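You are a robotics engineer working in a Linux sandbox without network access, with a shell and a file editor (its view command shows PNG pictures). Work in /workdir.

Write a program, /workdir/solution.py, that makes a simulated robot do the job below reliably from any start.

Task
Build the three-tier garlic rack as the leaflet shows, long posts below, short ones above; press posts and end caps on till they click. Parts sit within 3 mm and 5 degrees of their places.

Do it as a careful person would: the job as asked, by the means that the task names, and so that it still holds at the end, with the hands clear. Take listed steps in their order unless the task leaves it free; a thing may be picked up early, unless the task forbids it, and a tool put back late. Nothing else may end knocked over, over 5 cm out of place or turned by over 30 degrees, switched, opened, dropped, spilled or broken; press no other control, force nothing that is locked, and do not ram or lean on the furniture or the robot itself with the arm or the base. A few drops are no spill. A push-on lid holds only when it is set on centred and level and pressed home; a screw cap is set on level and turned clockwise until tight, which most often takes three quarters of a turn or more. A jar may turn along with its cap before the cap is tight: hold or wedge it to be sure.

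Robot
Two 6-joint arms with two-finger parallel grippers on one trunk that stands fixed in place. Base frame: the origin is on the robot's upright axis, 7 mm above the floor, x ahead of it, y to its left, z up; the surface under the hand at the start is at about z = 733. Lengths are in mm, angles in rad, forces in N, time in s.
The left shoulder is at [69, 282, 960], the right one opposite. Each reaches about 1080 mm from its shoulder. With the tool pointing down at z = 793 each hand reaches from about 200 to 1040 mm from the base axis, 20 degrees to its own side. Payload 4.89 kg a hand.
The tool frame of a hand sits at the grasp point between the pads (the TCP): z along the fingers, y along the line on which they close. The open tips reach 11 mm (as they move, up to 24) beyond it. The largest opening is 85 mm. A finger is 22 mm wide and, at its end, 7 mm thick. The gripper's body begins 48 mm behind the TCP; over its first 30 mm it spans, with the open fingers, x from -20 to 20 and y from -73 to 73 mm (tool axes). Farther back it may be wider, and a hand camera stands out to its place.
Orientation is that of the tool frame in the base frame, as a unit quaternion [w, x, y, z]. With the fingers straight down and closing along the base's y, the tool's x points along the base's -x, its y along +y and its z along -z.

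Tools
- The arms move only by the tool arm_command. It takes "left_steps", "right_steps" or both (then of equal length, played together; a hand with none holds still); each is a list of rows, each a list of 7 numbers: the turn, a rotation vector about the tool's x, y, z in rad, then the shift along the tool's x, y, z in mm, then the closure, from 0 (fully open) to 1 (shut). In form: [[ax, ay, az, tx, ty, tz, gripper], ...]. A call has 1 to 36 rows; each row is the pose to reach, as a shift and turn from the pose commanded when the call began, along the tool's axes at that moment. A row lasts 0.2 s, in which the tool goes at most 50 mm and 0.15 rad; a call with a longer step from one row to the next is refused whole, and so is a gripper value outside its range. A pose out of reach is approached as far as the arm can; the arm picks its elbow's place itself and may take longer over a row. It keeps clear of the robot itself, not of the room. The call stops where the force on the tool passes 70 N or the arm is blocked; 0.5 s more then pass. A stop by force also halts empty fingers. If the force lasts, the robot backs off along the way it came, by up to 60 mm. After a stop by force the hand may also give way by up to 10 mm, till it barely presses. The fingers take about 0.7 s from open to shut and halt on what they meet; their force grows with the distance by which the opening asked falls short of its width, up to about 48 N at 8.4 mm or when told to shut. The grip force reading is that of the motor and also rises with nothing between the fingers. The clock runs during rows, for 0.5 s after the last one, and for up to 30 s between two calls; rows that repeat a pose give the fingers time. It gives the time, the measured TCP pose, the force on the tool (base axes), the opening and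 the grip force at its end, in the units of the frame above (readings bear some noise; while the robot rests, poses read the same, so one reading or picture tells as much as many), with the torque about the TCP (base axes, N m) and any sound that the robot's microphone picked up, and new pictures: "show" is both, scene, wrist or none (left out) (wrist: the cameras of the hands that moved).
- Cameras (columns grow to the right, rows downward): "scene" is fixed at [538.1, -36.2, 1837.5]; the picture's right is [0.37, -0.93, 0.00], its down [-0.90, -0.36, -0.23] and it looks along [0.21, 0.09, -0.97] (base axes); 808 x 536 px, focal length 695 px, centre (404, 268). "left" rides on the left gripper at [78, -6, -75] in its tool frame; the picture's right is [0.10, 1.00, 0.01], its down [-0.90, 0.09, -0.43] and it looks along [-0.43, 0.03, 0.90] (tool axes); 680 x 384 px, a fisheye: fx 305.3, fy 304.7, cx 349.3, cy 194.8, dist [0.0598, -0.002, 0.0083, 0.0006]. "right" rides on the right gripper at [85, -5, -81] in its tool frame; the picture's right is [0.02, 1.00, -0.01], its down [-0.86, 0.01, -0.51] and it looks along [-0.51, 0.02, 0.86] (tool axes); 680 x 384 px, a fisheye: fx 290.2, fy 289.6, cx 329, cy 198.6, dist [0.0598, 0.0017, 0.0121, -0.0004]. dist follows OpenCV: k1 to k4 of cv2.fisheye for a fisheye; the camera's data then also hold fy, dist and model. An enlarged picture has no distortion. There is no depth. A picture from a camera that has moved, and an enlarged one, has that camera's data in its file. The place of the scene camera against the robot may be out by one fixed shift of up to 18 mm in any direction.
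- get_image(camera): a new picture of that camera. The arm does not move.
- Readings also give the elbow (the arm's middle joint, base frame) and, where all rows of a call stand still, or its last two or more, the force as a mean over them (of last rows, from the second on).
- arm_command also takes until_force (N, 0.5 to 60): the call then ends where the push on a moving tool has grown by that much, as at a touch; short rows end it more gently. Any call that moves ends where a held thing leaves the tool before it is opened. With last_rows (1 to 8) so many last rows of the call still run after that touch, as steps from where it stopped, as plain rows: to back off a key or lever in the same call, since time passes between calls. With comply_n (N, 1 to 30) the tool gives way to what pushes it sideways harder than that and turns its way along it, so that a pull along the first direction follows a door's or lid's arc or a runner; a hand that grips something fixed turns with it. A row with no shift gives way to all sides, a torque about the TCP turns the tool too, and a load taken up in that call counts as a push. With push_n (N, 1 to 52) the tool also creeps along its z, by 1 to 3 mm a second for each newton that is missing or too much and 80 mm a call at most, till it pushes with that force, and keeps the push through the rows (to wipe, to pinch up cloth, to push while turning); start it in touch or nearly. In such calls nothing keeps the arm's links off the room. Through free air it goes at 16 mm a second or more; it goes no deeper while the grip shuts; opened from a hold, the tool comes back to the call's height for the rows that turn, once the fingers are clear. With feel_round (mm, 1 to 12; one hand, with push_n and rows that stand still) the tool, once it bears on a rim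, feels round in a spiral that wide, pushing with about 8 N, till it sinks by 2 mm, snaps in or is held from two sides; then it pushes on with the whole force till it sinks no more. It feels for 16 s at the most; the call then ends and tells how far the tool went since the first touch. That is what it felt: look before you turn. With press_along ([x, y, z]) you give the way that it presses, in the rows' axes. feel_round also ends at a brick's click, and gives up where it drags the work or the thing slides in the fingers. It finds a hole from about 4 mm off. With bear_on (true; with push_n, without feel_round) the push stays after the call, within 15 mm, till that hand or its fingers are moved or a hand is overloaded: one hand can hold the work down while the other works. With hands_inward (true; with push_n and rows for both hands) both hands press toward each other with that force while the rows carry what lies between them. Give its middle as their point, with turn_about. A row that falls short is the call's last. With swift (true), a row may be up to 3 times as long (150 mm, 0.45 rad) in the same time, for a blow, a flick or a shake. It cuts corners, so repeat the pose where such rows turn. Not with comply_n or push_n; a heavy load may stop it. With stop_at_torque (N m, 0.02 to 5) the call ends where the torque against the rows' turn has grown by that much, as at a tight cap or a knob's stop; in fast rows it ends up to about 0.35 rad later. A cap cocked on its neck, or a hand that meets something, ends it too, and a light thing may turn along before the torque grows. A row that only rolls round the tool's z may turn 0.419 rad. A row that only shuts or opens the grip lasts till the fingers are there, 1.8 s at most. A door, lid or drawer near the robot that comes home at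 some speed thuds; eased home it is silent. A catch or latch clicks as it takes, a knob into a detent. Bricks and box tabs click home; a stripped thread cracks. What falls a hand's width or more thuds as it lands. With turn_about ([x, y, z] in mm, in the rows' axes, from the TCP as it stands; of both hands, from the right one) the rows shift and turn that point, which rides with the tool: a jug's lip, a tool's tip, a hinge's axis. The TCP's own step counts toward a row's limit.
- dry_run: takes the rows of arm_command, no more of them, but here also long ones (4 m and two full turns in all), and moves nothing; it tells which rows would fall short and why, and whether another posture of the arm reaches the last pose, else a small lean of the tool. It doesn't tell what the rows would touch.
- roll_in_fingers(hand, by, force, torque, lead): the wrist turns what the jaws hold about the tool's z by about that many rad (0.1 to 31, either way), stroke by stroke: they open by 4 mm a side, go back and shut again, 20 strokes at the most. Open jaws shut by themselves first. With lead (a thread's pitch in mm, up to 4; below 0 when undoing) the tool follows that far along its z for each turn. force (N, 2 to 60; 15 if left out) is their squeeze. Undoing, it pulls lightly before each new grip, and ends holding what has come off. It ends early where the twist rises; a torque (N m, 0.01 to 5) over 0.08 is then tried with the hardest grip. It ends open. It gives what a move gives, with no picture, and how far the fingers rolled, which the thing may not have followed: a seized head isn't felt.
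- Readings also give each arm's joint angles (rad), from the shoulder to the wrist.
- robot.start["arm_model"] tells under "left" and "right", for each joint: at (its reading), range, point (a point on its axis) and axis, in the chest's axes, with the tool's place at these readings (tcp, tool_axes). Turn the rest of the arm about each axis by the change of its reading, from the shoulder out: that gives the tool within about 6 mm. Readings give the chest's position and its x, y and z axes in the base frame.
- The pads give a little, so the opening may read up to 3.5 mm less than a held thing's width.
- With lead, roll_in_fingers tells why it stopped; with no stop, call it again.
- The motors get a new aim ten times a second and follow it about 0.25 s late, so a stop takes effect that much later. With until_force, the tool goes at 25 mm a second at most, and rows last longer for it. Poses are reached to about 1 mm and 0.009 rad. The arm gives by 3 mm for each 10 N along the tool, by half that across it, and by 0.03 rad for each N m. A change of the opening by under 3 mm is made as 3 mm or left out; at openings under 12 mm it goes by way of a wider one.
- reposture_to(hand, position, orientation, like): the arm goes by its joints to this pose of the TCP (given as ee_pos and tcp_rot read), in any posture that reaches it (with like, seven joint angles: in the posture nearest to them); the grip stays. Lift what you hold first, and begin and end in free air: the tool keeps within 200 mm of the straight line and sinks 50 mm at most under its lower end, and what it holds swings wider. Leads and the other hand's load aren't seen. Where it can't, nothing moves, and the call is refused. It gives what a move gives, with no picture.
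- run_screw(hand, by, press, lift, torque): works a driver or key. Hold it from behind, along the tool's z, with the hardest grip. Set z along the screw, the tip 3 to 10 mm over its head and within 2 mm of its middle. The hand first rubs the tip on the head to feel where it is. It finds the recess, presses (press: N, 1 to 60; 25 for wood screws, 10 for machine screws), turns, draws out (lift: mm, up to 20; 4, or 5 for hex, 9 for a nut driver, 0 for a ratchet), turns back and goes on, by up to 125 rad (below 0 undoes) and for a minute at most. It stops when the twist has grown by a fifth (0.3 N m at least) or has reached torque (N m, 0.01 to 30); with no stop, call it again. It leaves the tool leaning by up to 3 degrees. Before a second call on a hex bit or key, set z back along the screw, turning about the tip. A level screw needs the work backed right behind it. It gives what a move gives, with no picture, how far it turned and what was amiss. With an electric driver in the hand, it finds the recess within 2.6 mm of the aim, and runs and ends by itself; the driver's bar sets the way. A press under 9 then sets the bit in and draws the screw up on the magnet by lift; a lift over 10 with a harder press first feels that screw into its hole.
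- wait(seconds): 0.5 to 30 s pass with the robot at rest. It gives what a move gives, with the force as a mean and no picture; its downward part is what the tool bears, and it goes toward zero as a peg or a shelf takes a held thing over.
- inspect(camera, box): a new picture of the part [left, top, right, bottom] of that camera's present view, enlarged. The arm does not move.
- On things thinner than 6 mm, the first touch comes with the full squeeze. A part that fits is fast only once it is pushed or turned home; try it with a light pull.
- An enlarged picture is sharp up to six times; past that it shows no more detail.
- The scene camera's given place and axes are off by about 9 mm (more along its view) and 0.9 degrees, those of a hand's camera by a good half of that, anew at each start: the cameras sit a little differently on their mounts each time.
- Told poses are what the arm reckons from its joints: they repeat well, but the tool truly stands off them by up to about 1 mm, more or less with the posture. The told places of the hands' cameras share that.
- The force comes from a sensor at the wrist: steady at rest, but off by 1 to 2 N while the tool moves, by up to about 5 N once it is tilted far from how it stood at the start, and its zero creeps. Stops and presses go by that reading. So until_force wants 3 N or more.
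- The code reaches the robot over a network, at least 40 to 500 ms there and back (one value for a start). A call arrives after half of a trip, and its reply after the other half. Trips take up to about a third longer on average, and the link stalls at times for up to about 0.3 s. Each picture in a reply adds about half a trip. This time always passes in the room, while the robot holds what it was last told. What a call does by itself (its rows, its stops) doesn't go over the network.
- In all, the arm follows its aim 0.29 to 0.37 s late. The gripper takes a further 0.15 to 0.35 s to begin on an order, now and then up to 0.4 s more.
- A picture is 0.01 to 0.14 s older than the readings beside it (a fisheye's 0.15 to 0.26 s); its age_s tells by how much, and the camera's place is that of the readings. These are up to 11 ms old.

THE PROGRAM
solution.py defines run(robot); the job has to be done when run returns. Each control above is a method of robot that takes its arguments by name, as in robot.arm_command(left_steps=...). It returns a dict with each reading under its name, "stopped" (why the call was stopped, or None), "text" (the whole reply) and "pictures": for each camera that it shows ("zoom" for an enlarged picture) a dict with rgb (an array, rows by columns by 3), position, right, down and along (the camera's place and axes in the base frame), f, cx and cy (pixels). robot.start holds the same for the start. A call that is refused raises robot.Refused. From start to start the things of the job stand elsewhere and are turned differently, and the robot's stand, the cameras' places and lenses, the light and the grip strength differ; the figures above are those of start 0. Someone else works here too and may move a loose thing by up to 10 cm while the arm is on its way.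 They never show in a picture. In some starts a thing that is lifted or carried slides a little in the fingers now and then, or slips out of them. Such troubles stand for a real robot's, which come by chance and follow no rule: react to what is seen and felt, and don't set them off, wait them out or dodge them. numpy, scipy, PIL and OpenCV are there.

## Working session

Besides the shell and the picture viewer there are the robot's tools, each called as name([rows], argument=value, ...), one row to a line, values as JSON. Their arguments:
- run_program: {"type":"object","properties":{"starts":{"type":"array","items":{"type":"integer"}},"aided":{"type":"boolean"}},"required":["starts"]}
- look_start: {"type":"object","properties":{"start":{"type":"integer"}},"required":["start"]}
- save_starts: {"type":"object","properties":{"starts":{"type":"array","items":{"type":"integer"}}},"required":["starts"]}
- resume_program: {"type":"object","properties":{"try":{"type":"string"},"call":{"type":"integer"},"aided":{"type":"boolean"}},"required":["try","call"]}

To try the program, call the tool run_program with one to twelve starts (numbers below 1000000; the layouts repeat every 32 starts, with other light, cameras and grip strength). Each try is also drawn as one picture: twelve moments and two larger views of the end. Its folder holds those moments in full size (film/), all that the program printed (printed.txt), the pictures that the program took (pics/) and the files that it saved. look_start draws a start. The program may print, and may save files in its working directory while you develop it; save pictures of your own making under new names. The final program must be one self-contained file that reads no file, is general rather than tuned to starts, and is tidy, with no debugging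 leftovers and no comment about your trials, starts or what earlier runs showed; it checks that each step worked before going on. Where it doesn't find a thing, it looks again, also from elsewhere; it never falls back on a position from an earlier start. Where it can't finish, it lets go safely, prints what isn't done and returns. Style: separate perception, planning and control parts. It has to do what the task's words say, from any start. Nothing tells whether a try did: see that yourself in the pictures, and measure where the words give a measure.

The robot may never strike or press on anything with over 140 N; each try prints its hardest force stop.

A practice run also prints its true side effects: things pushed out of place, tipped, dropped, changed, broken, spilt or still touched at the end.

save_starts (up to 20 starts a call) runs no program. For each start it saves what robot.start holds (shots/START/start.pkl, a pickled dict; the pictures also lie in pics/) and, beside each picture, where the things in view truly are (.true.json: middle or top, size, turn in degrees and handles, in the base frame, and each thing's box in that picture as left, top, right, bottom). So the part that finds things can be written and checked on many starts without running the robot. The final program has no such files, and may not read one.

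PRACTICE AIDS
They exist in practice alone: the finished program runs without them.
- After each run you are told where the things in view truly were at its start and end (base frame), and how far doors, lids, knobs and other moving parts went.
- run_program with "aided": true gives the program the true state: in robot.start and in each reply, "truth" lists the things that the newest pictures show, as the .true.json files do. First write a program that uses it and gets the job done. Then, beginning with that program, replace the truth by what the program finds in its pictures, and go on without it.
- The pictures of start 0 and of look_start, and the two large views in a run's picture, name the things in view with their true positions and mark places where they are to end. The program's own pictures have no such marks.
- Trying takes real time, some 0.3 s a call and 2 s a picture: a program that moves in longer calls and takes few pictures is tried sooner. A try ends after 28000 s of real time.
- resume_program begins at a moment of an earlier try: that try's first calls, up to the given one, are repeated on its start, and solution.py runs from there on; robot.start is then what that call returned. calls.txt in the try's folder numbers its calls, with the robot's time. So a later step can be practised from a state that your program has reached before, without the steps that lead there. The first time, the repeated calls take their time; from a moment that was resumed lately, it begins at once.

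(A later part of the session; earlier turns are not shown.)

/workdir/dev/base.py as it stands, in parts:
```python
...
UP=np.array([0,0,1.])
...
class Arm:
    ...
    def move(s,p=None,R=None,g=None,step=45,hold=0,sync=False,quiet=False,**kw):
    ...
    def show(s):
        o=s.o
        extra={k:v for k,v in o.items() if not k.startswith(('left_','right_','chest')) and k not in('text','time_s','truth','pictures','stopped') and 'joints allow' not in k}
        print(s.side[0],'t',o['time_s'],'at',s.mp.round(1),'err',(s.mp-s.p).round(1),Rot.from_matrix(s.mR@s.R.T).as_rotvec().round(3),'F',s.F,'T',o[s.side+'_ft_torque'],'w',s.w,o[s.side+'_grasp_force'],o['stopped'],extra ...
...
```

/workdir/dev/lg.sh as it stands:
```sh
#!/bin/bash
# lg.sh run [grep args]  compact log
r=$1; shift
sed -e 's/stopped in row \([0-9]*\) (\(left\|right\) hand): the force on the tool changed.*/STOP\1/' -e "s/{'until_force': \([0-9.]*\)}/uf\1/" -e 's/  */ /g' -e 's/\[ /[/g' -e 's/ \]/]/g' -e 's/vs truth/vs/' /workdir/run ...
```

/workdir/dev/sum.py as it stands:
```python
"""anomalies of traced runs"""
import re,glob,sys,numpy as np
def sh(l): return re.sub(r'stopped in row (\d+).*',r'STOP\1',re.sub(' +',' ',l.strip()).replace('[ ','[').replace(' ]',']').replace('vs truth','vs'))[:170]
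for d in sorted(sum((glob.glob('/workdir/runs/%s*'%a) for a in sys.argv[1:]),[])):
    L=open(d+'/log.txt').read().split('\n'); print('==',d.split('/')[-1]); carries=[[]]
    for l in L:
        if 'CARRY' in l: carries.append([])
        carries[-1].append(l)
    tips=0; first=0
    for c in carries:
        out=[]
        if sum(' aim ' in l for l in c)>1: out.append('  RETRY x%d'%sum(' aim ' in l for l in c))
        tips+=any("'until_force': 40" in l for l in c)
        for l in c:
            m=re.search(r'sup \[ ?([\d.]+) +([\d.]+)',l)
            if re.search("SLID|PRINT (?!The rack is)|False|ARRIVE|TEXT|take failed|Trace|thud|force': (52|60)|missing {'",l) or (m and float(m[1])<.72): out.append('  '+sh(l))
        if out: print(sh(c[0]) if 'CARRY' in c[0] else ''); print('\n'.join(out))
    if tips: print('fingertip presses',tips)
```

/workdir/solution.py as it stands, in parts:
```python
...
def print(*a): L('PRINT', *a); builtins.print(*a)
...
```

run_program(starts=[128,131,132,133,134,135,136,137,138,143,144,145], aided=true)

```text
start 128: the program ran to its end; ended at 422 s after 178 calls; force stops 0; side effects: none; picture: runs/012_start128/film.png
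truly, at the start (base frame, mm): green basket middle [833.0, -47.0, 758.0], turned -4.0 degrees; yellow basket middle [735.0, 324.0, 758.0], turned -143.0 degrees; red basket middle [761.0, -353.0, 758.0], turned -128.0 degrees; long post middle [729.0, 38.0, 778.0], turned 15.0 degrees; long post middle [724.0, -174.0, 778.0], turned 27.0 degrees; long post middle [836.0, 118.0, 778.0], turned -36.0 degrees; long post middle [821.0, -237.0, 778.0], turned -14.0 degrees; short post middle [662.0, -250.0, 766.0], turned 14.0 degrees; short post middle [703.0, -120.0, 766.0], turned 7.0 degrees; short post middle [768.0, 92.0, 766.0], turned 15.0 degrees; short post middle [797.0, 125.0, 766.0], turned -27.0 degrees; end cap middle [684.0, 122.0, 743.0], turned -15.0 degrees; end cap middle [621.0, -55.0, 743.0], turned 5.0 degrees; end cap middle [646.0, -2.0, 743.0], turned 15.0 degrees; end cap middle [663.0, -104.0, 743.0], turned 24.0 degrees; leaflet middle [1032.0, 337.0, 867.0], turned -78.0 degrees
truly, at the end (base frame, mm): green basket middle [837.0, -46.0, 758.0], turned -4.0 degrees; yellow basket middle [838.0, -46.0, 879.0], turned 176.0 degrees; red basket middle [838.0, -46.0, 977.0], turned 176.0 degrees; long post middle [763.0, 17.0, 818.0], turned 11.0 degrees; long post middle [919.0, 5.0, 818.0], turned 38.0 degrees; long post middle [755.0, -98.0, 818.0], turned -55.0 degrees; long post middle [911.0, -109.0, 818.0], turned -4.0 degrees; short post middle [764.0, 17.0, 928.0], turned 39.0 degrees; short post middle [920.0, 6.0, 928.0], turned 18.0 degrees; short post middle [756.0, -98.0, 928.0], turned -19.0 degrees; short post middle [912.0, -109.0, 928.0], turned -45.0 degrees; end cap middle [764.0, 17.0, 1002.0], turned -48.0 degrees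; end cap middle [921.0, 6.0, 1002.0], turned 1.0 degrees; end cap middle [756.0, -97.0, 1002.0], turned 26.0 degrees; end cap middle [912.0, -109.0, 1002.0], turned 35.0 degrees
The rack is built.

start 131: the program ran to its end; ended at 473 s after 210 calls; force stops 0; side effects: none; picture: runs/012_start131/film.png
truly, at the start (base frame, mm): green basket middle [990.0, 90.0, 763.0], turned 42.0 degrees; yellow basket middle [857.0, -235.0, 763.0], turned -84.0 degrees; red basket middle [817.0, 521.0, 763.0], turned -129.0 degrees; long post middle [769.0, -48.0, 786.0], turned 4.0 degrees; long post middle [848.0, 18.0, 786.0], turned -17.0 degrees; long post middle [830.0, 233.0, 786.0], turned -9.0 degrees; long post middle [896.0, 274.0, 786.0], turned 0.0 degrees; short post middle [806.0, 67.0, 773.0], turned -16.0 degrees; short post middle [889.0, 322.0, 773.0], turned 28.0 degrees; short post middle [778.0, 131.0, 773.0], turned -17.0 degrees; short post middle [822.0, -87.0, 773.0], turned -1.0 degrees; end cap middle [748.0, 214.0, 747.0], turned 2.0 degrees; end cap middle [713.0, 86.0, 747.0], turned 97.0 degrees; end cap middle [742.0, 38.0, 747.0], turned -133.0 degrees; end cap middle [736.0, -9.0, 747.0], turned -151.0 degrees
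truly, at the end (base frame, mm): green basket middle [880.0, 149.0, 763.0], turned -30.0 degrees; yellow basket middle [880.0, 149.0, 898.0], turned 150.0 degrees; red basket middle [881.0, 149.0, 1007.0], turned 150.0 degrees; long post middle [773.0, 138.0, 831.0], turned 19.0 degrees; long post middle [924.0, 51.0, 831.0], turned -16.0 degrees; long post middle [837.0, 248.0, 831.0], turned -7.0 degrees; long post middle [987.0, 161.0, 831.0], turned 15.0 degrees; short post middle [988.0, 160.0, 952.0], turned -60.0 degrees; short post middle [837.0, 248.0, 952.0], turned 28.0 degrees; short post middle [773.0, 138.0, 952.0], turned -31.0 degrees; short post middle [924.0, 50.0, 952.0], turned 14.0 degrees; end cap middle [924.0, 50.0, 1035.0], turned 2.0 degrees; end cap middle [988.0, 160.0, 1035.0], turned 109.0 degrees; end cap middle [774.0, 137.0, 1035.0], turned -58.0 degrees; end cap middle [838.0, 247.0, 1035.0], turned 164.0 degrees
The rack is built.

start 132: the program ran to its end; ended at 423 s after 178 calls; force stops 0; side effects: none; picture: runs/012_start132/film.png
truly, at the start (base frame, mm): green basket middle [864.0, 3.0, 773.0], turned -167.0 degrees; red basket middle [763.0, 377.0, 773.0], turned -162.0 degrees; yellow basket middle [883.0, -350.0, 773.0], turned -8.0 degrees; long post middle [781.0, 223.0, 795.0], turned -7.0 degrees; long post middle [972.0, -143.0, 795.0], turned -3.0 degrees; long post middle [743.0, -121.0, 795.0], turned 0.0 degrees; long post middle [779.0, 167.0, 795.0], turned -36.0 degrees; short post middle [851.0, 156.0, 782.0], turned 48.0 degrees; short post middle [883.0, -205.0, 782.0], turned 20.0 degrees; short post middle [838.0, -126.0, 782.0], turned 1.0 degrees; short post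 middle [855.0, 229.0, 782.0], turned -19.0 degrees; end cap middle [844.0, 103.0, 758.0], turned 42.0 degrees; end cap middle [690.0, 75.0, 758.0], turned 28.0 degrees; end cap middle [720.0, -31.0, 758.0], turned 20.0 degrees; end cap middle [789.0, -118.0, 758.0], turned 20.0 degrees
truly, at the end (base frame, mm): green basket middle [867.0, 3.0, 773.0], turned -167.0 degrees; red basket middle [867.0, 3.0, 901.0], turned -167.0 degrees; yellow basket middle [868.0, 3.0, 1003.0], turned 13.0 degrees; long post middle [773.0, 43.0, 837.0], turned -24.0 degrees; long post middle [960.0, -38.0, 837.0], turned -6.0 degrees; long post middle [800.0, -74.0, 837.0], turned -2.0 degrees; long post middle [933.0, 80.0, 837.0], turned -83.0 degrees; short post middle [773.0, 43.0, 952.0], turned 46.0 degrees; short post middle [800.0, -74.0, 952.0], turned 33.0 degrees; short post middle [961.0, -38.0, 952.0], turned -47.0 degrees; short post middle [934.0, 80.0, 952.0], turned -46.0 degrees; end cap middle [935.0, 80.0, 1030.0], turned 69.0 degrees; end cap middle [801.0, -74.0, 1030.0], turned 57.0 degrees; end cap middle [774.0, 44.0, 1030.0], turned 18.0 degrees; end cap middle [961.0, -38.0, 1030.0], turned 2.0 degrees
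The rack is built.

start 133: the program ran to its end; ended at 478 s after 183 calls; force stops 0; side effects: none; picture: runs/012_start133/film.png
truly, at the start (base frame, mm): green basket middle [837.0, -14.0, 771.0], turned -125.0 degrees; yellow basket middle [732.0, 317.0, 771.0], turned -102.0 degrees; red basket middle [964.0, -367.0, 771.0], turned 60.0 degrees; long post middle [747.0, -166.0, 793.0], turned 11.0 degrees; long post middle [903.0, -158.0, 793.0], turned -14.0 degrees; long post middle [712.0, 169.0, 793.0], turned -12.0 degrees; long post middle [676.0, -174.0, 793.0], turned -5.0 degrees; short post middle [806.0, -204.0, 780.0], turned -31.0 degrees; short post middle [645.0, 132.0, 780.0], turned 7.0 degrees; short post middle [773.0, 109.0, 780.0], turned -3.0 degrees; short post middle [832.0, 170.0, 780.0], turned -29.0 degrees; end cap middle [682.0, 85.0, 756.0], turned 144.0 degrees; end cap middle [662.0, 16.0, 756.0], turned 138.0 degrees; end cap middle [680.0, -31.0, 756.0], turned -8.0 degrees; end cap middle [656.0, -91.0, 756.0], turned -13.0 degrees
truly, at the end (base frame, mm): green basket middle [838.0, -14.0, 771.0], turned -125.0 degrees; yellow basket middle [839.0, -13.0, 900.0], turned -125.0 degrees; red basket middle [840.0, -13.0, 1003.0], turned 55.0 degrees; long post middle [936.0, 19.0, 836.0], turned 20.0 degrees; long post middle [840.0, -116.0, 836.0], turned -20.0 degrees; long post middle [837.0, 89.0, 836.0], turned -18.0 degrees; long post middle [741.0, -46.0, 836.0], turned 5.0 degrees; short post middle [840.0, -116.0, 951.0], turned -22.0 degrees; short post middle [838.0, 89.0, 951.0], turned 1.0 degrees; short post middle [937.0, 19.0, 951.0], turned 7.0 degrees; short post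 middle [742.0, -46.0, 951.0], turned -19.0 degrees; end cap middle [841.0, -116.0, 1030.0], turned 123.0 degrees; end cap middle [742.0, -45.0, 1030.0], turned 118.0 degrees; end cap middle [937.0, 19.0, 1030.0], turned 1.0 degrees; end cap middle [839.0, 90.0, 1030.0], turned 27.0 degrees
The rack is built.

start 134: the program ran to its end; ended at 434 s after 186 calls; force stops 0; side effects: none; picture: runs/012_start134/film.png
truly, at the start (base frame, mm): green basket middle [857.0, 94.0, 759.0], turned -39.0 degrees; red basket middle [802.0, 470.0, 759.0], turned -171.0 degrees; yellow basket middle [825.0, -282.0, 759.0], turned -149.0 degrees; long post middle [687.0, -116.0, 782.0], turned 41.0 degrees; long post middle [789.0, 246.0, 782.0], turned 26.0 degrees; long post middle [934.0, -102.0, 782.0], turned -11.0 degrees; long post middle [902.0, 228.0, 782.0], turned -3.0 degrees; short post middle [680.0, 272.0, 769.0], turned 18.0 degrees; short post middle [733.0, -98.0, 769.0], turned 16.0 degrees; short post middle [822.0, -115.0, 769.0], turned -9.0 degrees; short post middle [845.0, 235.0, 769.0], turned 39.0 degrees; end cap middle [740.0, 275.0, 743.0], turned 72.0 degrees; end cap middle [677.0, 135.0, 743.0], turned 20.0 degrees; end cap middle [684.0, 72.0, 743.0], turned 91.0 degrees; end cap middle [691.0, -35.0, 743.0], turned 64.0 degrees
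truly, at the end (base frame, mm): green basket middle [862.0, 95.0, 759.0], turned -39.0 degrees; red basket middle [863.0, 95.0, 895.0], turned 141.0 degrees; yellow basket middle [862.0, 96.0, 1004.0], turned -39.0 degrees; long post middle [754.0, 101.0, 827.0], turned 63.0 degrees; long post middle [971.0, 89.0, 827.0], turned 2.0 degrees; long post middle [889.0, -10.0, 827.0], turned -7.0 degrees; long post middle [835.0, 200.0, 827.0], turned -12.0 degrees; short post middle [835.0, 200.0, 950.0], turned 9.0 degrees; short post middle [754.0, 101.0, 950.0], turned 36.0 degrees; short post middle [890.0, -10.0, 950.0], turned -4.0 degrees; short post middle [971.0, 89.0, 950.0], turned 136.0 degrees; end cap middle [754.0, 102.0, 1033.0], turned 77.0 degrees; end cap middle [971.0, 90.0, 1033.0], turned 26.0 degrees; end cap middle [890.0, -9.0, 1033.0], turned 98.0 degrees; end cap middle [835.0, 201.0, 1033.0], turned 11.0 degrees
The rack is built.

start 135: the program ran to its end; ended at 520 s after 205 calls; force stops 0; side effects: none; picture: runs/012_start135/film.png
truly, at the start (base frame, mm): green basket middle [853.0, -41.0, 765.0], turned -62.0 degrees; red basket middle [898.0, -422.0, 765.0], turned -96.0 degrees; yellow basket middle [910.0, 362.0, 765.0], turned -53.0 degrees; long post middle [839.0, 193.0, 787.0], turned 29.0 degrees; long post middle [779.0, -175.0, 787.0], turned -18.0 degrees; long post middle [684.0, -158.0, 787.0], turned -21.0 degrees; long post middle [877.0, -198.0, 787.0], turned -58.0 degrees; short post middle [713.0, 210.0, 774.0], turned -12.0 degrees; short post middle [736.0, -205.0, 774.0], turned -16.0 degrees; short post middle [984.0, 145.0, 774.0], turned 3.0 degrees; short post middle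 [761.0, 187.0, 774.0], turned -7.0 degrees; end cap middle [702.0, 87.0, 748.0], turned 112.0 degrees; end cap middle [708.0, 36.0, 748.0], turned 178.0 degrees; end cap middle [702.0, -33.0, 748.0], turned -143.0 degrees; end cap middle [677.0, -64.0, 748.0], turned -10.0 degrees
truly, at the end (base frame, mm): green basket middle [856.0, -42.0, 765.0], turned -62.0 degrees; red basket middle [856.0, -42.0, 898.0], turned -62.0 degrees; yellow basket middle [856.0, -42.0, 1005.0], turned -62.0 degrees; long post middle [760.0, 4.0, 831.0], turned 16.0 degrees; long post middle [952.0, -88.0, 831.0], turned -19.0 degrees; long post middle [870.0, 64.0, 831.0], turned -7.0 degrees; long post middle [841.0, -148.0, 831.0], turned -45.0 degrees; short post middle [952.0, -88.0, 952.0], turned -16.0 degrees; short post middle [841.0, -148.0, 952.0], turned -48.0 degrees; short post middle [870.0, 64.0, 952.0], turned 1.0 degrees; short post middle [759.0, 4.0, 952.0], turned -9.0 degrees; end cap middle [760.0, 4.0, 1033.0], turned 111.0 degrees; end cap middle [871.0, 64.0, 1033.0], turned -123.0 degrees; end cap middle [952.0, -88.0, 1033.0], turned -144.0 degrees; end cap middle [842.0, -148.0, 1033.0], turned 48.0 degrees
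Looking again: the right hand didn't get there (out of reach).
The rack is built.

start 136: the program ran to its end; ended at 497 s after 201 calls; force stops 0; side effects: none; picture: runs/012_start136/film.png
truly, at the start (base frame, mm): green basket middle [827.0, 74.0, 763.0], turned -85.0 degrees; red basket middle [814.0, -313.0, 763.0], turned 176.0 degrees; yellow basket middle [749.0, 454.0, 763.0], turned -126.0 degrees; long post middle [627.0, 223.0, 786.0], turned 28.0 degrees; long post middle [681.0, 226.0, 786.0], turned -10.0 degrees; long post middle [767.0, 217.0, 786.0], turned 14.0 degrees; long post middle [877.0, 243.0, 786.0], turned 44.0 degrees; short post middle [801.0, -137.0, 773.0], turned 44.0 degrees; short post middle [726.0, -122.0, 773.0], turned 22.0 degrees; short post middle [815.0, -55.0, 773.0], turned -9.0 degrees; short post middle [816.0, -97.0, 773.0], turned -8.0 degrees; end cap middle [664.0, 148.0, 747.0], turned 151.0 degrees; end cap middle [648.0, 54.0, 747.0], turned 171.0 degrees; end cap middle [700.0, -61.0, 747.0], turned -72.0 degrees; end cap middle [666.0, 10.0, 747.0], turned -8.0 degrees
truly, at the end (base frame, mm): green basket middle [830.0, 74.0, 763.0], turned -85.0 degrees; red basket middle [831.0, 74.0, 897.0], turned -85.0 degrees; yellow basket middle [831.0, 75.0, 1005.0], turned 95.0 degrees; long post middle [775.0, -17.0, 830.0], turned 3.0 degrees; long post middle [885.0, 166.0, 830.0], turned -19.0 degrees; long post middle [901.0, -6.0, 830.0], turned 4.0 degrees; long post middle [759.0, 155.0, 830.0], turned 34.0 degrees; short post middle [776.0, -18.0, 951.0], turned 49.0 degrees; short post middle [886.0, 166.0, 951.0], turned 42.0 degrees; short post middle [902.0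, -6.0, 951.0], turned -94.0 degrees; short post middle [760.0, 155.0, 951.0], turned -33.0 degrees; end cap middle [902.0, -6.0, 1033.0], turned 156.0 degrees; end cap middle [887.0, 166.0, 1033.0], turned 177.0 degrees; end cap middle [776.0, -17.0, 1033.0], turned -37.0 degrees; end cap middle [761.0, 155.0, 1033.0], turned -18.0 degrees
Looking again: the fingers didn't close on the red basket.
The rack is built.

start 137: the program ran to its end; ended at 433 s after 189 calls; force stops 0; side effects: none; picture: runs/012_start137/film.png
truly, at the start (base frame, mm): green basket middle [890.0, -104.0, 777.0], turned 68.0 degrees; red basket middle [865.0, 223.0, 777.0], turned 64.0 degrees; yellow basket middle [787.0, -497.0, 777.0], turned -100.0 degrees; long post middle [750.0, -60.0, 800.0], turned -12.0 degrees; long post middle [819.0, 69.0, 800.0], turned -39.0 degrees; long post middle [704.0, -247.0, 800.0], turned 26.0 degrees; long post middle [750.0, -303.0, 800.0], turned 6.0 degrees; short post middle [703.0, -301.0, 787.0], turned 6.0 degrees; short post middle [722.0, -214.0, 787.0], turned -17.0 degrees; short post middle [749.0, 61.0, 787.0], turned 4.0 degrees; short post middle [899.0, 48.0, 787.0], turned -20.0 degrees; end cap middle [776.0, -1.0, 760.0], turned 16.0 degrees; end cap middle [688.0, 3.0, 760.0], turned -16.0 degrees; end cap middle [724.0, -110.0, 760.0], turned 16.0 degrees; end cap middle [701.0, -62.0, 760.0], turned 4.0 degrees
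truly, at the end (base frame, mm): green basket middle [895.0, -103.0, 777.0], turned 68.0 degrees; red basket middle [896.0, -103.0, 913.0], turned 68.0 degrees; yellow basket middle [897.0, -103.0, 1022.0], turned 68.0 degrees; long post middle [988.0, -45.0, 845.0], turned -4.0 degrees; long post middle [869.0, 3.0, 845.0], turned -46.0 degrees; long post middle [803.0, -160.0, 845.0], turned -11.0 degrees; long post middle [922.0, -208.0, 845.0], turned 15.0 degrees; short post middle [923.0, -208.0, 968.0], turned 14.0 degrees; short post middle [804.0, -160.0, 968.0], turned 12.0 degrees; short post middle [988.0, -45.0, 968.0], turned -17.0 degrees; short post middle [869.0, 3.0, 968.0], turned 34.0 degrees; end cap middle [870.0, 3.0, 1051.0], turned 24.0 degrees; end cap middle [804.0, -160.0, 1051.0], turned -23.0 degrees; end cap middle [924.0, -208.0, 1051.0], turned 9.0 degrees; end cap middle [989.0, -45.0, 1051.0], turned 27.0 degrees
The rack is built.

start 138: the program ran to its end; ended at 526 s after 209 calls; force stops 0; side effects: none; picture: runs/012_start138/film.png
truly, at the start (base frame, mm): green basket middle [882.0, -53.0, 756.0], turned 176.0 degrees; red basket middle [858.0, 306.0, 756.0], turned -70.0 degrees; yellow basket middle [795.0, -319.0, 756.0], turned 176.0 degrees; long post middle [828.0, 93.0, 776.0], turned -4.0 degrees; long post middle [835.0, -153.0, 776.0], turned -18.0 degrees; long post middle [941.0, 150.0, 776.0], turned -49.0 degrees; long post middle [693.0, -195.0, 776.0], turned -56.0 degrees; short post middle [676.0, -115.0, 764.0], turned 3.0 degrees; short post middle [800.0, 174.0, 764.0], turned 4.0 degrees; short post middle [985.0, -141.0, 764.0], turned -1.0 degrees; short post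 middle [855.0, 69.0, 764.0], turned -5.0 degrees; end cap middle [725.0, 133.0, 741.0], turned -24.0 degrees; end cap middle [704.0, 7.0, 741.0], turned 32.0 degrees; end cap middle [798.0, -197.0, 741.0], turned -95.0 degrees; end cap middle [730.0, -136.0, 741.0], turned 49.0 degrees
truly, at the end (base frame, mm): green basket middle [892.0, -51.0, 756.0], turned 177.0 degrees; red basket middle [893.0, -51.0, 876.0], turned -3.0 degrees; yellow basket middle [894.0, -51.0, 971.0], turned 177.0 degrees; long post middle [818.0, 10.0, 815.0], turned 9.0 degrees; long post middle [965.0, -112.0, 815.0], turned -22.0 degrees; long post middle [972.0, 1.0, 815.0], turned -52.0 degrees; long post middle [812.0, -103.0, 817.0], turned -76.0 degrees; short post middle [813.0, -103.0, 924.0], turned 0.0 degrees; short post middle [819.0, 10.0, 924.0], turned 1.0 degrees; short post middle [973.0, 1.0, 923.0], turned 66.0 degrees; end cap middle [967.0, -112.0, 996.0], turned -28.0 degrees; end cap middle [974.0, 0.0, 996.0], turned 29.0 degrees; end cap middle [814.0, -103.0, 997.0], turned -54.0 degrees; end cap middle [820.0, 9.0, 997.0], turned 30.0 degrees
Not done: a long post didn't click.

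start 143: the program ran to its end; ended at 504 s after 188 calls; force stops 0; side effects: none; picture: runs/012_start143/film.png
truly, at the start (base frame, mm): green basket middle [881.0, 36.0, 770.0], turned 5.0 degrees; yellow basket middle [785.0, -299.0, 770.0], turned -148.0 degrees; red basket middle [829.0, 378.0, 770.0], turned 26.0 degrees; long post middle [695.0, 182.0, 791.0], turned 1.0 degrees; long post middle [834.0, -87.0, 791.0], turned 51.0 degrees; long post middle [726.0, -68.0, 791.0], turned -21.0 degrees; long post middle [758.0, 51.0, 791.0], turned 18.0 degrees; short post middle [713.0, 139.0, 779.0], turned 35.0 degrees; short post middle [797.0, -95.0, 779.0], turned -2.0 degrees; short post middle [878.0, -101.0, 779.0], turned -5.0 degrees; short post middle [709.0, 66.0, 779.0], turned 15.0 degrees; end cap middle [673.0, 123.0, 756.0], turned 51.0 degrees; end cap middle [660.0, 2.0, 756.0], turned -2.0 degrees; end cap middle [734.0, -16.0, 756.0], turned -26.0 degrees; end cap middle [653.0, -99.0, 756.0], turned 26.0 degrees
truly, at the end (base frame, mm): green basket middle [889.0, 37.0, 770.0], turned 6.0 degrees; yellow basket middle [890.0, 37.0, 890.0], turned -174.0 degrees; red basket middle [891.0, 37.0, 986.0], turned 6.0 degrees; long post middle [807.0, 86.0, 830.0], turned 22.0 degrees; long post middle [818.0, -26.0, 830.0], turned 56.0 degrees; long post middle [971.0, -11.0, 830.0], turned -16.0 degrees; long post middle [960.0, 101.0, 830.0], turned 23.0 degrees; short post middle [961.0, 101.0, 938.0], turned 26.0 degrees; short post middle [972.0, -11.0, 938.0], turned 3.0 degrees; short post middle [819.0, -26.0, 938.0], turned -30.0 degrees; short post middle [808.0, 86.0, 938.0], turned 21.0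 degrees; end cap middle [808.0, 86.0, 1011.0], turned 27.0 degrees; end cap middle [819.0, -26.0, 1011.0], turned 18.0 degrees; end cap middle [973.0, -11.0, 1011.0], turned -5.0 degrees; end cap middle [962.0, 101.0, 1011.0], turned 31.0 degrees
The rack is built.

start 144: the program ran to its end; ended at 480 s after 209 calls; force stops 0; side effects: none; picture: runs/012_start144/film.png
truly, at the start (base frame, mm): green basket middle [961.0, -209.0, 764.0], turned -41.0 degrees; red basket middle [915.0, 228.0, 764.0], turned 146.0 degrees; yellow basket middle [922.0, -591.0, 764.0], turned 5.0 degrees; long post middle [782.0, -225.0, 785.0], turned -23.0 degrees; long post middle [916.0, -331.0, 785.0], turned -33.0 degrees; long post middle [907.0, -385.0, 785.0], turned 22.0 degrees; long post middle [900.0, -47.0, 785.0], turned -16.0 degrees; short post middle [776.0, -305.0, 747.0], turned -95.0 degrees; short post middle [903.0, 33.0, 773.0], turned 24.0 degrees; short post middle [784.0, 41.0, 773.0], turned -11.0 degrees; short post middle [867.0, -12.0, 773.0], turned 26.0 degrees; end cap middle [768.0, -101.0, 748.0], turned 31.0 degrees; end cap middle [822.0, -81.0, 748.0], turned -52.0 degrees; end cap middle [777.0, -158.0, 748.0], turned 50.0 degrees; end cap middle [846.0, -378.0, 748.0], turned 65.0 degrees
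truly, at the end (base frame, mm): green basket middle [927.0, -200.0, 764.0], turned -90.0 degrees; red basket middle [928.0, -200.0, 891.0], turned 90.0 degrees; yellow basket middle [928.0, -201.0, 993.0], turned 90.0 degrees; long post middle [868.0, -282.0, 827.0], turned -23.0 degrees; long post middle [867.0, -119.0, 827.0], turned -18.0 degrees; long post middle [987.0, -118.0, 827.0], turned 7.0 degrees; long post middle [987.0, -282.0, 827.0], turned -16.0 degrees; short post middle [987.0, -118.0, 942.0], turned 60.0 degrees; short post middle [988.0, -282.0, 942.0], turned -6.0 degrees; short post middle [868.0, -282.0, 942.0], turned -40.0 degrees; short post middle [868.0, -119.0, 942.0], turned 26.0 degrees; end cap middle [868.0, -119.0, 1019.0], turned 60.0 degrees; end cap middle [988.0, -118.0, 1019.0], turned -53.0 degrees; end cap middle [988.0, -282.0, 1019.0], turned 65.0 degrees; end cap middle [868.0, -283.0, 1019.0], turned 111.0 degrees
Looking again: the fingers didn't close on the yellow basket.
The rack is built.

start 145: the program ran to its end; ended at 514 s after 202 calls; force stops 0; side effects: none; picture: runs/012_start145/film.png
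truly, at the start (base frame, mm): green basket middle [922.0, -91.0, 770.0], turned 1.0 degrees; red basket middle [851.0, -433.0, 770.0], turned -175.0 degrees; yellow basket middle [881.0, 187.0, 770.0], turned 169.0 degrees; long post middle [722.0, 99.0, 792.0], turned 25.0 degrees; long post middle [785.0, -214.0, 792.0], turned -41.0 degrees; long post middle [745.0, -182.0, 792.0], turned 23.0 degrees; long post middle [951.0, 68.0, 792.0], turned -36.0 degrees; short post middle [791.0, 21.0, 779.0], turned -24.0 degrees; short post middle [744.0, -269.0, 779.0], turned 37.0 degrees; short post middle [766.0, -71.0, 779.0], turned 0.0 degrees; short post middle [867.0, -293.0, 753.0], turned -45.0 degrees; end cap middle [765.0, 69.0, 754.0], turned 175.0 degrees; end cap middle [756.0, -140.0, 754.0], turned 15.0 degrees; end cap middle [700.0, -164.0, 754.0], turned 140.0 degrees; end cap middle [688.0, -241.0, 754.0], turned 110.0 degrees
truly, at the end (base frame, mm): green basket middle [902.0, -148.0, 770.0], turned -91.0 degrees; red basket middle [903.0, -148.0, 899.0], turned -91.0 degrees; yellow basket middle [903.0, -149.0, 1002.0], turned 89.0 degrees; long post middle [964.0, -66.0, 834.0], turned 9.0 degrees; long post middle [840.0, -230.0, 834.0], turned -41.0 degrees; long post middle [961.0, -232.0, 834.0], turned 38.0 degrees; long post middle [843.0, -64.0, 834.0], turned -38.0 degrees; short post middle [841.0, -230.0, 950.0], turned -39.0 degrees; short post middle [843.0, -65.0, 950.0], turned 51.0 degrees; short post middle [962.0, -232.0, 950.0], turned -16.0 degrees; short post middle [964.0, -66.0, 950.0], turned 105.0 degrees; end cap middle [965.0, -67.0, 1029.0], turned 174.0 degrees; end cap middle [962.0, -233.0, 1029.0],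 turned 14.0 degrees; end cap middle [841.0, -231.0, 1029.0], turned 169.0 degrees; end cap middle [844.0, -65.0, 1029.0], turned 153.0 degrees
The rack is built.
```

```bash
cd /workdir && python dev/sum.py 012 | cut -c1-260
```

```text
== 012_start128
== 012_start131
[41 108] CARRY left green basket [989. 90. 764.] -> [875. 150. 737.] seat lean 20/20 camz -0.3 cost 0.6
  [52 132] refit green basket True d [0. -0.4 -0.] tilt [0. -0. 0.] gap 0.6 sup [0.63 0.79] vs [-1. 0.6 1.1] tilt 0
[97 214] CARRY right yellow basket [857. -234. 764.] -> [878. 149. 871.] seat lean 30/30 camz 0.5 cost 0.6
  [105 245] held yellow basket SLID d [1.7 -1.1 -2.5] tilt [3. 3. 0.] sup [0.95 0.36] vs [-1.1 0.1 2.4] tilt 1
== 012_start132
== 012_start133
== 012_start134
== 012_start135
[92 234] CARRY right short post [736. -205. 774.] -> [841. -145. 915.] seat lean 0/0 camz 0.0 cost 0.0
  [93 238] ARRIVE the right hand didn't get there (out of reach) from [948.4 -87.4 968.7] goal [736.27 -205.15 867.26] [-0. -0. -1.] at [742.6 -204.4 857.4] slack 202 roll 
  [93 238] TEXT "time_s: 238.3\nleft_ee_pos: [480.2, 519.0, 1081.3]\nleft_tcp_rot: [0.0, -0.002, 1.0, -0.002]\nleft_force: [0.2, 0.2, 0.5]\nleft_mean force: [0.01, 0.0, 0.3
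  [93 238] PRINT Looking again: the right hand didn't get there (out of reach).
== 012_start136
[62 152] CARRY right red basket [813. -314. 764.] -> [827. 74. 870.] seat lean 0/0 camz -0.0 cost 0.0
  [68 172] take failed: widths [25.9, 0.0, 25.9] wanted 4.2
  [68 172] PRINT Looking again: the fingers didn't close on the red basket.
  [84 218] refit red basket False d [0. 0. 0.] tilt [0. 0. 0.] gap 0.0 sup [0.04 1.77] vs [-5. 98. 0.5] tilt 0
== 012_start137
[135 318] CARRY right cap [701. -62. 761.] -> [984. -47. 1040.] seat lean 40/40 camz -0.6 cost 0.8
  RETRY x2
== 012_start138
[67 178] CARRY right long post [694. -195. 775.] -> [803. -104. 770.] seat lean 0/0 camz -0.0 cost 0.0
  [83 210] cmd r {'until_force': 52.0} [812.4, -101.2, 876.4] F [-1.4, 0.1, 4.7] w 7.2 STOP10
  [84 212] cmd r {'until_force': 60.0} [816.0, -100.6, 876.4] F [-1.9, 0.4, 7.4] w 7.2 STOP10
[196 488] CARRY left cap [730. -136. 740.] -> [819. 10. 986.] seat lean 10/10 camz -0.2 cost 0.1
  [209 526] PRINT Not done: a long post didn't click.
fingertip presses 1
== 012_start143
== 012_start144
[130 292] CARRY right yellow basket [922. -591. 764.] -> [927. -200. 967.] seat lean 0/0 camz 0.0 cost 0.0
  [135 305] take failed: widths [26.2, 0.0, 25.9] wanted 4.0
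  [135 305] PRINT Looking again: the fingers didn't close on the yellow basket.
  [151 351] refit yellow basket False d [0. 0. 0.] tilt [0. 0. 0.] gap 0.0 sup [0.02 2.8] vs [-31.3 71.2 -0.1] tilt 0
== 012_start145
[67 179] CARRY left long post [951. 68. 791.] -> [841. -66. 786.] seat lean 20/20 camz -0.3 cost 0.1
  [84 222] cmd l {'until_force': 52.0} [843.5, -66.6, 901.4] F [-0.4, 1.4, 1.9] w 7.9 snap STOP10
fingertip presses 2
```

```bash
cd /workdir && dev/lg.sh 012_start138 | sed -n 1,75p
```

```text
[17 52] stock 3s 7 missing {} new 
[17 52] first world 8s (np.float64(729.9), np.float64(176.6), ['green', 'red', 'yellow'], {}) {'scene': array([-10.68, -5.01, 5.25, 0.01, 0.01, -0.02]), 'left': array([4.
[17 52] g [883. -52.1 754.3] 0.99 | y [795.2 -319.9 754.3] 0.98 | r [858.1 307.4 754.3] 0.99 | l [828.8 94. 774.5] 0.94 | l [693.6 -194.9 774.5] 0.92 | l [942. 150.6 774.
[17 52] CARRY right short post [986. -141. 763.] -> [735. -65. 730.] aside lean 30/30 camz -0.5 cost 0.3
[20 72] refit short post True d [-0.4 -1.2 0.] tilt [0. 0. 0.] gap 1.3 sup [0.98 0.9] vs [0.8 -1. -1.2] tilt 0
[21 77] cmd r uf6.0 [984.2, -140.6, 776.3] F [2.1, -1.8, 0.8] w 35.2 
[24 83] held short post d [-0.4 0.3 0.8] tilt [0. -1. -0.] sup [1. 0.37] vs [0.1 -0. -0.5] tilt 1
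[24 83] aim [733.31 -65.81 775.52] w 18.0
[26 87] cmd r uf6.0 [733.8, -66.2, 776.2] F [2.6, -1.7, 2.1] w 18.0 STOP6
[29 90] refit short post True d [0.9 -0.6 0.] tilt [0. 0. 0.] gap 1.1 sup [0.98 1.] vs [0.9 -0.6 -1.2] tilt 0
[29 90] CARRY left long post [942. 151. 775.] -> [964. -1. 769.] seat lean 30/30 camz -0.5 cost 0.3
[32 103] refit long post True d [0.5 -0.7 0.] tilt [0. -0. 0.] gap 0.8 sup [0.94 1.] vs [1.5 -0.1 -1.5] tilt 0
[33 107] cmd l uf6.0 [940.8, 150.4, 800.2] F [-1.2, 0.1, 2.3] w 35.2 
[36 113] held long post d [-0.4 -0. 0.8] tilt [0. -0. -0.] sup [1. 0.54] vs [0.7 0.4 -0.5] tilt 0
[37 113] rack True d [0.1 -0.2 0.5] rot [-1. 2. -1.] sup [0.98 0.52] vs [1. 0.7 -1.2] tilt 0
[37 113] aim [962.65 -0.93 839.13] w 18.0
[39 117] cmd l uf6.0 [962.8, -0.8, 840.8] F [-1.0, 0.1, 3.2] w 18.0 STOP6
[40 118] cmd l uf28.0 [963.0, -0.9, 840.8] F [-2.1, 0.1, 5.7] w 18.0 STOP7
[41 121] cmd l uf42.0 [963.0, -1.4, 839.5] F [-1.1, -0.3, 3.1] w 18.0 snap STOP9
[42 123] CARRY left long post [829. 94. 775.] -> [810. 9. 770.] seat lean 0/0 camz -0.0 cost 0.0
[44 127] refit long post True d [0.1 -0. 0.] tilt [-0. -0. -0.] gap 0.1 sup [0.96 0.86] vs [0.9 0.9 -1.5] tilt 0
[45 131] cmd l uf6.0 [828.4, 94.2, 800.2] F [-0.4, 0.4, 0.1] w 35.2 
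[48 136] held long post d [-0.1 -0.2 0.6] tilt [3. 2. -0.] sup [0.93 0.51] vs [1. 0.2 -1.1] tilt 0
[49 136] rack True d [1.1 0.4 0.1] rot [0. -2. -8.] sup [1. 0.48] vs [1.2 1.1 -1.1] tilt 0
[49 136] aim [811.13 10.53 839.6] w 18.5
[51 140] cmd l uf6.0 [810.5, 10.4, 840.9] F [0.1, 0.1, 0.5] w 18.5 STOP6
[52 142] cmd l uf28.0 [811.3, 10.0, 841.1] F [-0.3, 0.2, 3.3] w 18.5 STOP6
[53 144] cmd l uf42.0 [811.9, 9.7, 839.6] F [-0.6, 0.5, 1.8] w 18.5 snap STOP8
[54 146] CARRY right long post [836. -153. 775.] -> [957. -114. 770.] seat lean 20/20 camz -0.3 cost 0.1
[57 158] refit long post True d [-0.5 -0.6 0.] tilt [0. 0. 0.] gap 0.7 sup [0.99 1.] vs [0.5 -1. -1.5] tilt 0
[58 162] cmd r uf6.0 [833.8, -153.9, 800.1] F [1.3, -0.9, 0.7] w 35.2 
[61 168] held long post d [-0.3 -0.3 0.5] tilt [1. 1. -0.] sup [1. 0.43] vs [-0.5 -0.8 -1.3] tilt 0
[62 168] rack True d [-0.2 -1.1 -0.2] rot [2. 0. 6.] sup [0.98 0.47] vs [-0. -0. -1.3] tilt 0
[62 168] aim [955.35 -114.96 839.23] w 18.0
[64 172] cmd r uf6.0 [955.5, -114.6, 840.7] F [1.7, -0.8, 1.8] w 18.0 STOP6
[65 174] cmd r uf28.0 [956.2, -114.7, 840.6] F [0.6, -0.6, 3.7] w 18.0 STOP7
[66 176] cmd r uf42.0 [956.0, -114.5, 839.5] F [1.0, -0.4, 2.3] w 18.0 snap STOP9
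[67 178] CARRY right long post [694. -195. 775.] -> [803. -104. 770.] seat lean 0/0 camz -0.0 cost 0.0
[69 182] refit long post True d [-0.2 -0.3 0.] tilt [0. -0. 0.] gap 0.4 sup [1. 1.] vs [0.4 -0.2 -1.5] tilt 0
[70 186] cmd r uf6.0 [692.6, -194.9, 800.4] F [-0.1, 0.2, 0.3] w 35.2 
[73 192] held long post d [-0.6 0. 0.4] tilt [1. 1. 0.] sup [0.92 0.5] vs [-0.1 -0.7 -1.3] tilt 0
[74 192] rack True d [1. 0.7 0.1] rot [-0. -0. 7.] sup [0.98 0.39] vs [0. -0.3 -1.2] tilt 0
[74 192] aim [804.23 -103.72 840.02] w 18.0
[76 196] cmd r uf6.0 [804.2, -103.8, 841.0] F [-0.1, 0.3, 0.5] w 18.0 STOP6
[77 197] cmd r uf28.0 [805.1, -103.0, 841.1] F [-0.3, 0.3, 2.4] w 18.0 STOP5
[78 199] cmd r uf42.0 [805.4, -102.9, 841.0] F [0.5, 0.3, 4.1] w 18.0 STOP7
[82 207] cmd r uf40.0 [808.2, -102.8, 877.8] F [-0.3, 0.2, 3.3] w 7.2 STOP8
[83 210] cmd r uf52.0 [812.4, -101.2, 876.4] F [-1.4, 0.1, 4.7] w 7.2 STOP10
[84 212] cmd r uf60.0 [816.0, -100.6, 876.4] F [-1.9, 0.4, 7.4] w 7.2 STOP10
[85 214] CARRY left red basket [858. 307. 754.] -> [885. -52. 850.] seat lean 20/20 camz -0.3 cost 0.1
[88 226] refit red basket True d [-0.5 -1.3 0.] tilt [0. 0. 0.] gap 1.4 sup [0.91 0.98] vs [-0.4 0.2 -1.7] tilt 0
[89 231] cmd l uf6.0 [909.9, 327.6, 765.3] F [-1.7, -0.7, 0.3] w 25.5 
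[92 239] held red basket d [0.1 -0.6 0.4] tilt [-2. -0. -0.] sup [0.93 0.27] vs [0.6 0.7 -0.9] tilt 0
[93 239] rack True d [3.9 2.1 0.4] rot [-2. 2. 3.] sup [0.96 0.8] vs [0.9 0.8 -0.8] tilt 0
[93 239] aim [889.77 7.06 884.71] w 3.5
[95 244] cmd l uf6.0 [889.8, 7.1, 884.5] F [-0.7, 0.6, 2.5] w 3.5 STOP6
[98 247] refit red basket True d [0.5 0.3 0.5] tilt [4. 4. -0.] gap 1.3 sup [0.97 0.71] vs [0.5 0.1 -0.9] tilt 0
[98 247] CARRY left short post [855. 70. 763.] -> [969. 1. 890.] seat lean 30/30 camz -0.5 cost 0.6
[100 253] refit short post True d [-0.4 -0.5 0.] tilt [-0. -0. 0.] gap 0.6 sup [0.91 1.] vs [-0.3 0.4 -1.2] tilt 0
[101 258] cmd l uf6.0 [854.7, 72.3, 775.8] F [-2.1, -0.8, 0.3] w 34.8 
[104 265] held short post d [-0. -0.1 0.4] tilt [-0. -1. -0.] sup [0.95 0.47] vs [1.5 0.9 -0.6] tilt 0
[105 265] rack True d [0.5 0.4 0.4] rot [-3. 4. 4.] sup [1. 0.52] vs [0.4 0.1 -1.1] tilt 0
[105 265] aim [967.12 3.06 935.11] w 18.5
[107 269] cmd l uf6.0 [967.4, 3.3, 936.1] F [-1.3, 0.2, 3.1] w 18.5 STOP6
[108 272] cmd l uf28.0 [967.5, 3.3, 936.2] F [-2.9, -0.3, 4.4] w 18.5 STOP7
[109 274] cmd l uf42.0 [967.4, 3.6, 934.5] F [-2.6, -0.6, 6.1] w 18.5 snap STOP9
[110 276] CARRY right short post [736. -66. 763.] -> [963. -111. 890.] seat lean 20/20 camz -0.3 cost 0.1
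[113 288] refit short post True d [-0.2 -0.1 0.] tilt [0. -0. 0.] gap 0.3 sup [1. 1.] vs [0.7 -0.7 -1.2] tilt 0
[114 293] cmd r uf6.0 [734.6, -65.6, 776.8] F [1.2, -0.5, 0.7] w 34.8 
[117 299] held short post d [-0.4 -0.3 0.5] tilt [1. 0. -0.] sup [0.98 0.36] vs [0.3 -0.9 -0.9] tilt 0
[118 299] rack True d [0.3 -0.4 -0.7] rot [-2. 3. -7.] sup [0.99 0.45] vs [-0.3 -0.3 -1.7] tilt 0
[118 299] aim [962.3 -111.51 935.66] w 18.5
[120 303] cmd r uf6.0 [962.7, -111.2, 936.6] F [1.3, -0.8, 2.1] w 18.0 STOP6
[121 305] cmd r uf28.0 [962.9, -111.2, 936.6] F [0.3, -1.1, 4.0] w 18.0 STOP7
[122 308] cmd r uf42.0 [963.0, -111.6, 935.4] F [0.3, -1.2, 3.7] w 18.0 snap STOP9
```

```bash
cd /workdir && sed -n 72,88p runs/012_start138/calls.txt | cut -c1-200; cat dev/base.py | head -70; grep -n "TEXT\|ARRIVE" runs/012_start135/log.txt | cut -c1-1800
```

```text
72 191.8 s arm_command
73 191.9 s inspect
74 192.1 s inspect
75 193.9 s arm_command
76 195.7 s arm_command
77 197.3 s arm_command
78 199.4 s arm_command
79 201.0 s arm_command
80 202.8 s arm_command
81 204.8 s arm_command
82 207.0 s arm_command
83 209.5 s arm_command
84 212.2 s arm_command
85 214.4 s arm_command
86 220.1 s arm_command
87 225.5 s arm_command
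88 225.7 s inspect
import numpy as np, cv2, pickle, time
from scipy.spatial.transform import Rotation as Rot
np.set_printoptions(suppress=True,linewidth=200)
UP=np.array([0,0,1.])
def unit(v): v=np.asarray(v,float); return v/np.maximum(np.linalg.norm(v,axis=-1,keepdims=True),1e-12)
def q2R(q): return Rot.from_quat([q[1],q[2],q[3],q[0]]).as_matrix()
DOWN=np.diag([-1.,1.,-1.])
def Rz(a): return Rot.from_rotvec([0,0,a]).as_matrix()
def Ry(a): return Rot.from_rotvec([0,a,0]).as_matrix()
def Rx(a): return Rot.from_rotvec([a,0,0]).as_matrix()
def ori(yaw,tilt=0,side=0): return Rz(np.radians(yaw))@Ry(-np.radians(tilt))@Rx(np.radians(side))@DOWN
class Kin:
    def __init__(s,model,chest):
        P=np.array(model['point'])+chest; A=np.array(model['axis']); pitch=A[1]
        pl=lambda v:np.linalg.norm(v-(v@pitch)*pitch)
        s.base=P[0]; s.upper=pl(P[3]-P[1]); s.fore=pl(P[4]-P[3]); s.off=(P[5]-P[0])@pitch
        s.neck=abs((P[6]-P[5])@A[5]); s.hand=(np.array(model['tcp'])+chest-P[5])@np.array(model['tool_axes'])[2]
    def frame(s,p,t):
        W=p-s.hand*t; d=W-s.base; phi=np.arctan2(d[1],d[0])-np.arcsin(s.off/np.hypot(*d[:2]))
        a=np.array([-np.sin(phi),np.cos(phi),0]); n=unit(np.cross(t,a))
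        return W,a,n
    def solve(s,p,R):
        W,a,n=s.frame(p,R[:,2]); J=W-s.neck*n-s.off*a-s.base
        return np.linalg.norm(J), np.arctan2(n@R[:,1],-n@R[:,0])
    def ok(s,p,R):
        D,q=s.solve(np.array(p,float),R); return D<808 and abs(q)<2.98
    def orient(s,p,t,q):
        n=s.frame(p,t)[2]; x=-n*np.cos(q)+np.cross(t,-n)*np.sin(q)
        return np.column_stack([x,np.cross(t,x),t])
class Arm:
    def __init__(s,robot,side):
        s.r=robot; s.side=side; s.upd(robot.start); s.p=s.mp.copy(); s.R=s.mR.copy(); s.g=0. if s.w>80 else 1.
        s.k=Kin(robot.start['arm_model'][side],np.array(robot.start['chest position']))
    def upd(s,o):
        s.o=o; s.mp=np.array(o[s.side+'_ee_pos']); s.mR=q2R(o[s.side+'_tcp_rot']); s.w=o[s.side+'_grip_width']; s.F=np.array(o[s.side+'_force'])
    def move(s,p=None,R=None,g=None,step=45,hold=0,sync=False,quiet=False,**kw):
        if sync: s.p=s.mp.copy(); s.R=s.mR.copy()
        p=s.p if p is None else np.array(p,float); R=s.R if R is None else R
        if g is not None: s.g=g
        q0=s.k.solve(s.p,s.R)[1]; q1=s.k.solve(p,R)[1]
        n=int(max(1,np.ceil(np.linalg.norm(p-s.p)/step)))
        while True:
            ps=[s.p+(p-s.p)*k/n for k in range(n+1)]
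            Rs=[s.k.orient(ps[k],unit(s.R[:,2]+(R[:,2]-s.R[:,2])*k/n),q0+(q1-q0)*k/n) for k in range(n+1)]
            if max(Rot.from_matrix(Rs[k].T@Rs[k+1]).magnitude() for k in range(n))<.14: break
            n+=1
        path=list(zip(ps,Rs))[1:]; path+=[path[-1]]*hold
        for i in range(0,len(path),36):
            rows=[[*map(float,Rot.from_matrix(s.R.T@b).as_rotvec()),*map(float,s.R.T@(a-s.p)),float(s.g)] for a,b in path[i:i+36]]
            o=s.r.arm_command(**{s.side+'_steps':rows},**kw)
            s.upd(o); s.p,s.R=path[i:i+36][-1]
        if not quiet or o['stopped']: s.show()
        return o
    def show(s):
        o=s.o
        extra={k:v for k,v in o.items() if not k.startswith(('left_','right_','chest')) and k not in('text','time_s','truth','pictures','stopped') and 'joints allow' not in k}
        print(s.side[0],'t',o['time_s'],'at',s.mp.round(1),'err',(s.mp-s.p).round(1),Rot.from_matrix(s.mR@s.R.T).as_rotvec().round(3),'F',s.F,'T',o[s.side+'_ft_torque'],'w',s.w,o[s.side+'_grasp_force'],o['stopped'],extra or '')
def things(o):
    return o['truth']
58:[93 238]   ARRIVE the right hand didn't get there (out of reach) from [948.4 -87.4 968.7] goal [ 736.27 -205.15  867.26] [-0. -0. -1.] at [ 742.6 -204.4  857.4] slack 202 roll 0.12 17
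59:[93 238]   TEXT "time_s: 238.3\nleft_ee_pos: [480.2, 519.0, 1081.3]\nleft_tcp_rot: [0.0, -0.002, 1.0, -0.002]\nleft_force: [0.2, 0.2, 0.5]\nleft_mean force: [0.01, 0.0, 0.3]\nleft_ft_torque: [-0.03, 0.03, -0.02]\nleft_grip_width: 37.2\nleft_grasp_force: 0.1\nleft_joint angles: [-0.548, -0.183, 0.0, 1.894, 1.709, 1.569, -0.545]\nleft_elbow: [-3.0, 374.0, 1378.0]\nright_ee_pos: [742.6, -204.4, 857.4]\nright_tcp_rot: [0.017, -0.001, 1.0, 0.003]\nright_force: [0.2, 0.3, 0.1]\nright_mean force: [0.04, 0.07, 0.34]\nright_ft_torque: [-0.04, 0.03, 0.02]\nright_grip_width: 37.2\nright_grasp_force: 0.0\nright_joint angles: [0.117, 0.654, 0.0, 1.457, 2.145, 1.567, 0.115]\nright_elbow: [315.9, -382.9, 1297.1]\nright joints allow a turn about the tool's z of: [2.793, -3.142]\nchest position: [-0.1, 0.3, 960.0]\nchest axes: [[1.0, 0.0, 0.0], [0.0, 1.0, 0.0], [0.0, 0.0, 1.0]]"
```

```bash
cd /workdir && W=200 dev/lg.sh 012_start135 | sed -n 48,58p; sed -n 86,94p runs/012_start135/calls.txt; ls runs/012_start135; grep -n "didn't get there" -B8 runs/010_start13/log.txt | cut -c1-200
```

```text
[80 204] CARRY right short post [714. 210. 774.] -> [952. -86. 915.] seat lean 20/20 camz -0.3 cost 0.3
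[82 210] refit short post True d [-0.2 0.1 0.] tilt [-0. 0. 0.] gap 0.2 sup [1. 1.] vs [0.4 0.2 -0.1] tilt 0
[83 216] cmd r uf6.0 [711.8, 209.5, 790.5] F [0.3, 1.1, 0.1] w 37.2 
[86 222] held short post d [-0.5 0.1 0.1] tilt [1. 0. 0.] sup [1. 0.54] vs [0. -0.2 -0.1] tilt 0
[87 222] rack True d [0.3 0.1 0.3] rot [2. 1. 2.] sup [0.99 0.4] vs [0.1 0.2 0.] tilt 0
[87 222] aim [950.92 -86.2 967.97] w 20.5
[89 227] cmd r uf6.0 [950.9, -86.1, 969.3] F [1.1, 0.9, 0.7] w 20.5 STOP6
[90 229] cmd r uf28.0 [950.9, -86.5, 969.4] F [0.0, 1.6, 2.4] w 20.5 STOP7
[91 231] cmd r uf42.0 [949.0, -87.1, 968.7] F [0.1, 1.8, 4.9] w 20.5 snap STOP9
[92 234] CARRY right short post [736. -205. 774.] -> [841. -145. 915.] seat lean 0/0 camz 0.0 cost 0.0
[93 238] ARRIVE the right hand didn't get there (out of reach) from [948.4 -87.4 968.7] goal [736.27 -205.15 867.26] [-0. -0. -1.] at [742.6 -204.4 857.4] slack 202 roll 0.12 17
86 222.7 s inspect
87 222.9 s inspect
88 224.7 s arm_command
89 226.7 s arm_command
90 228.7 s arm_command
91 231.2 s arm_command
92 233.8 s arm_command
93 238.3 s arm_command
94 243.3 s arm_command
calls.txt
film
film.png
log.txt
pics
printed.txt
solution.py
views.pkl
61-[101 280]    cmd r {'until_force': 6.0} [842.4, -164.6, 797.0] F [1.2, 0.7, -0.5] w 37.9  
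62-[104 286]   refit free short post True d [-0.33 -0.15 -0.97] tilt [-4. -6. -0.] sup [0.74 0.51] vs truth [ 0.  -0.5 -1.1] tilt 0
63-[105 286]   rack True d [0.92 0.07 0.14] rot [-0. -1.  1.] sup [1.   0.29] vs truth [ 1.5  0.2 -1.1] tilt 0
64-[105 286]   aim [1027.03  -92.61  979.39] w 21.1
65-[108 292]    cmd r {'until_force': 6.0} [1026.8, -92.5, 981.1] F [1.6, 0.4, -0.3] w 21.1  stopped in row 7 (right hand): the force on the tool changed by as much as was asked; the commanded pose no
66-[109 294]    cmd r {'until_force': 28.0} [1026.5, -92.6, 981.1] F [-1.0, 0.3, 2.6] w 21.1  stopped in row 7 (right hand): the force on the tool changed by as much as was asked; the commanded pose n
67-[110 297]    cmd r {'until_force': 40.0} [1026.1, -93.4, 979.7] F [1.7, 0.9, 2.4] w 21.1 snap stopped in row 9 (right hand): the force on the tool changed by as much as was asked; the commanded pos
68-[111 299] CARRY left short post [879.  75. 780.] -> [939.  60. 924.] seat lean 30/30 camz -0.5 cost 0.4
69:[113 312] PRINT Looking again: the left hand didn't get there (out of reach).
```

```bash
cd /workdir && cat > dev/exp.py <<'EOF'
def tr(o,p):
    c=[x for x in o.get('truth') or [] if 'long post' in x['name']]
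    if c:
        x=min(c,key=lambda x:np.linalg.norm(np.array(x['centre'])[:2]-p[:2])); print('    post',x['centre'],x['tilt'])
def run(robot):
    a=Arm(robot,'right'); a.show()
    down=(-UP@a.mR).tolist()
    for f in (10,20,30,40,46,52):
        o=a.move(hold=3,push_n=f,press_along=down); print('   q',o['right_joint angles'], o.get('right_mean force'))
    print(o['text'])
EOF
cat dev/base.py dev/exp.py > solution.py
```

```text
(no output)
```

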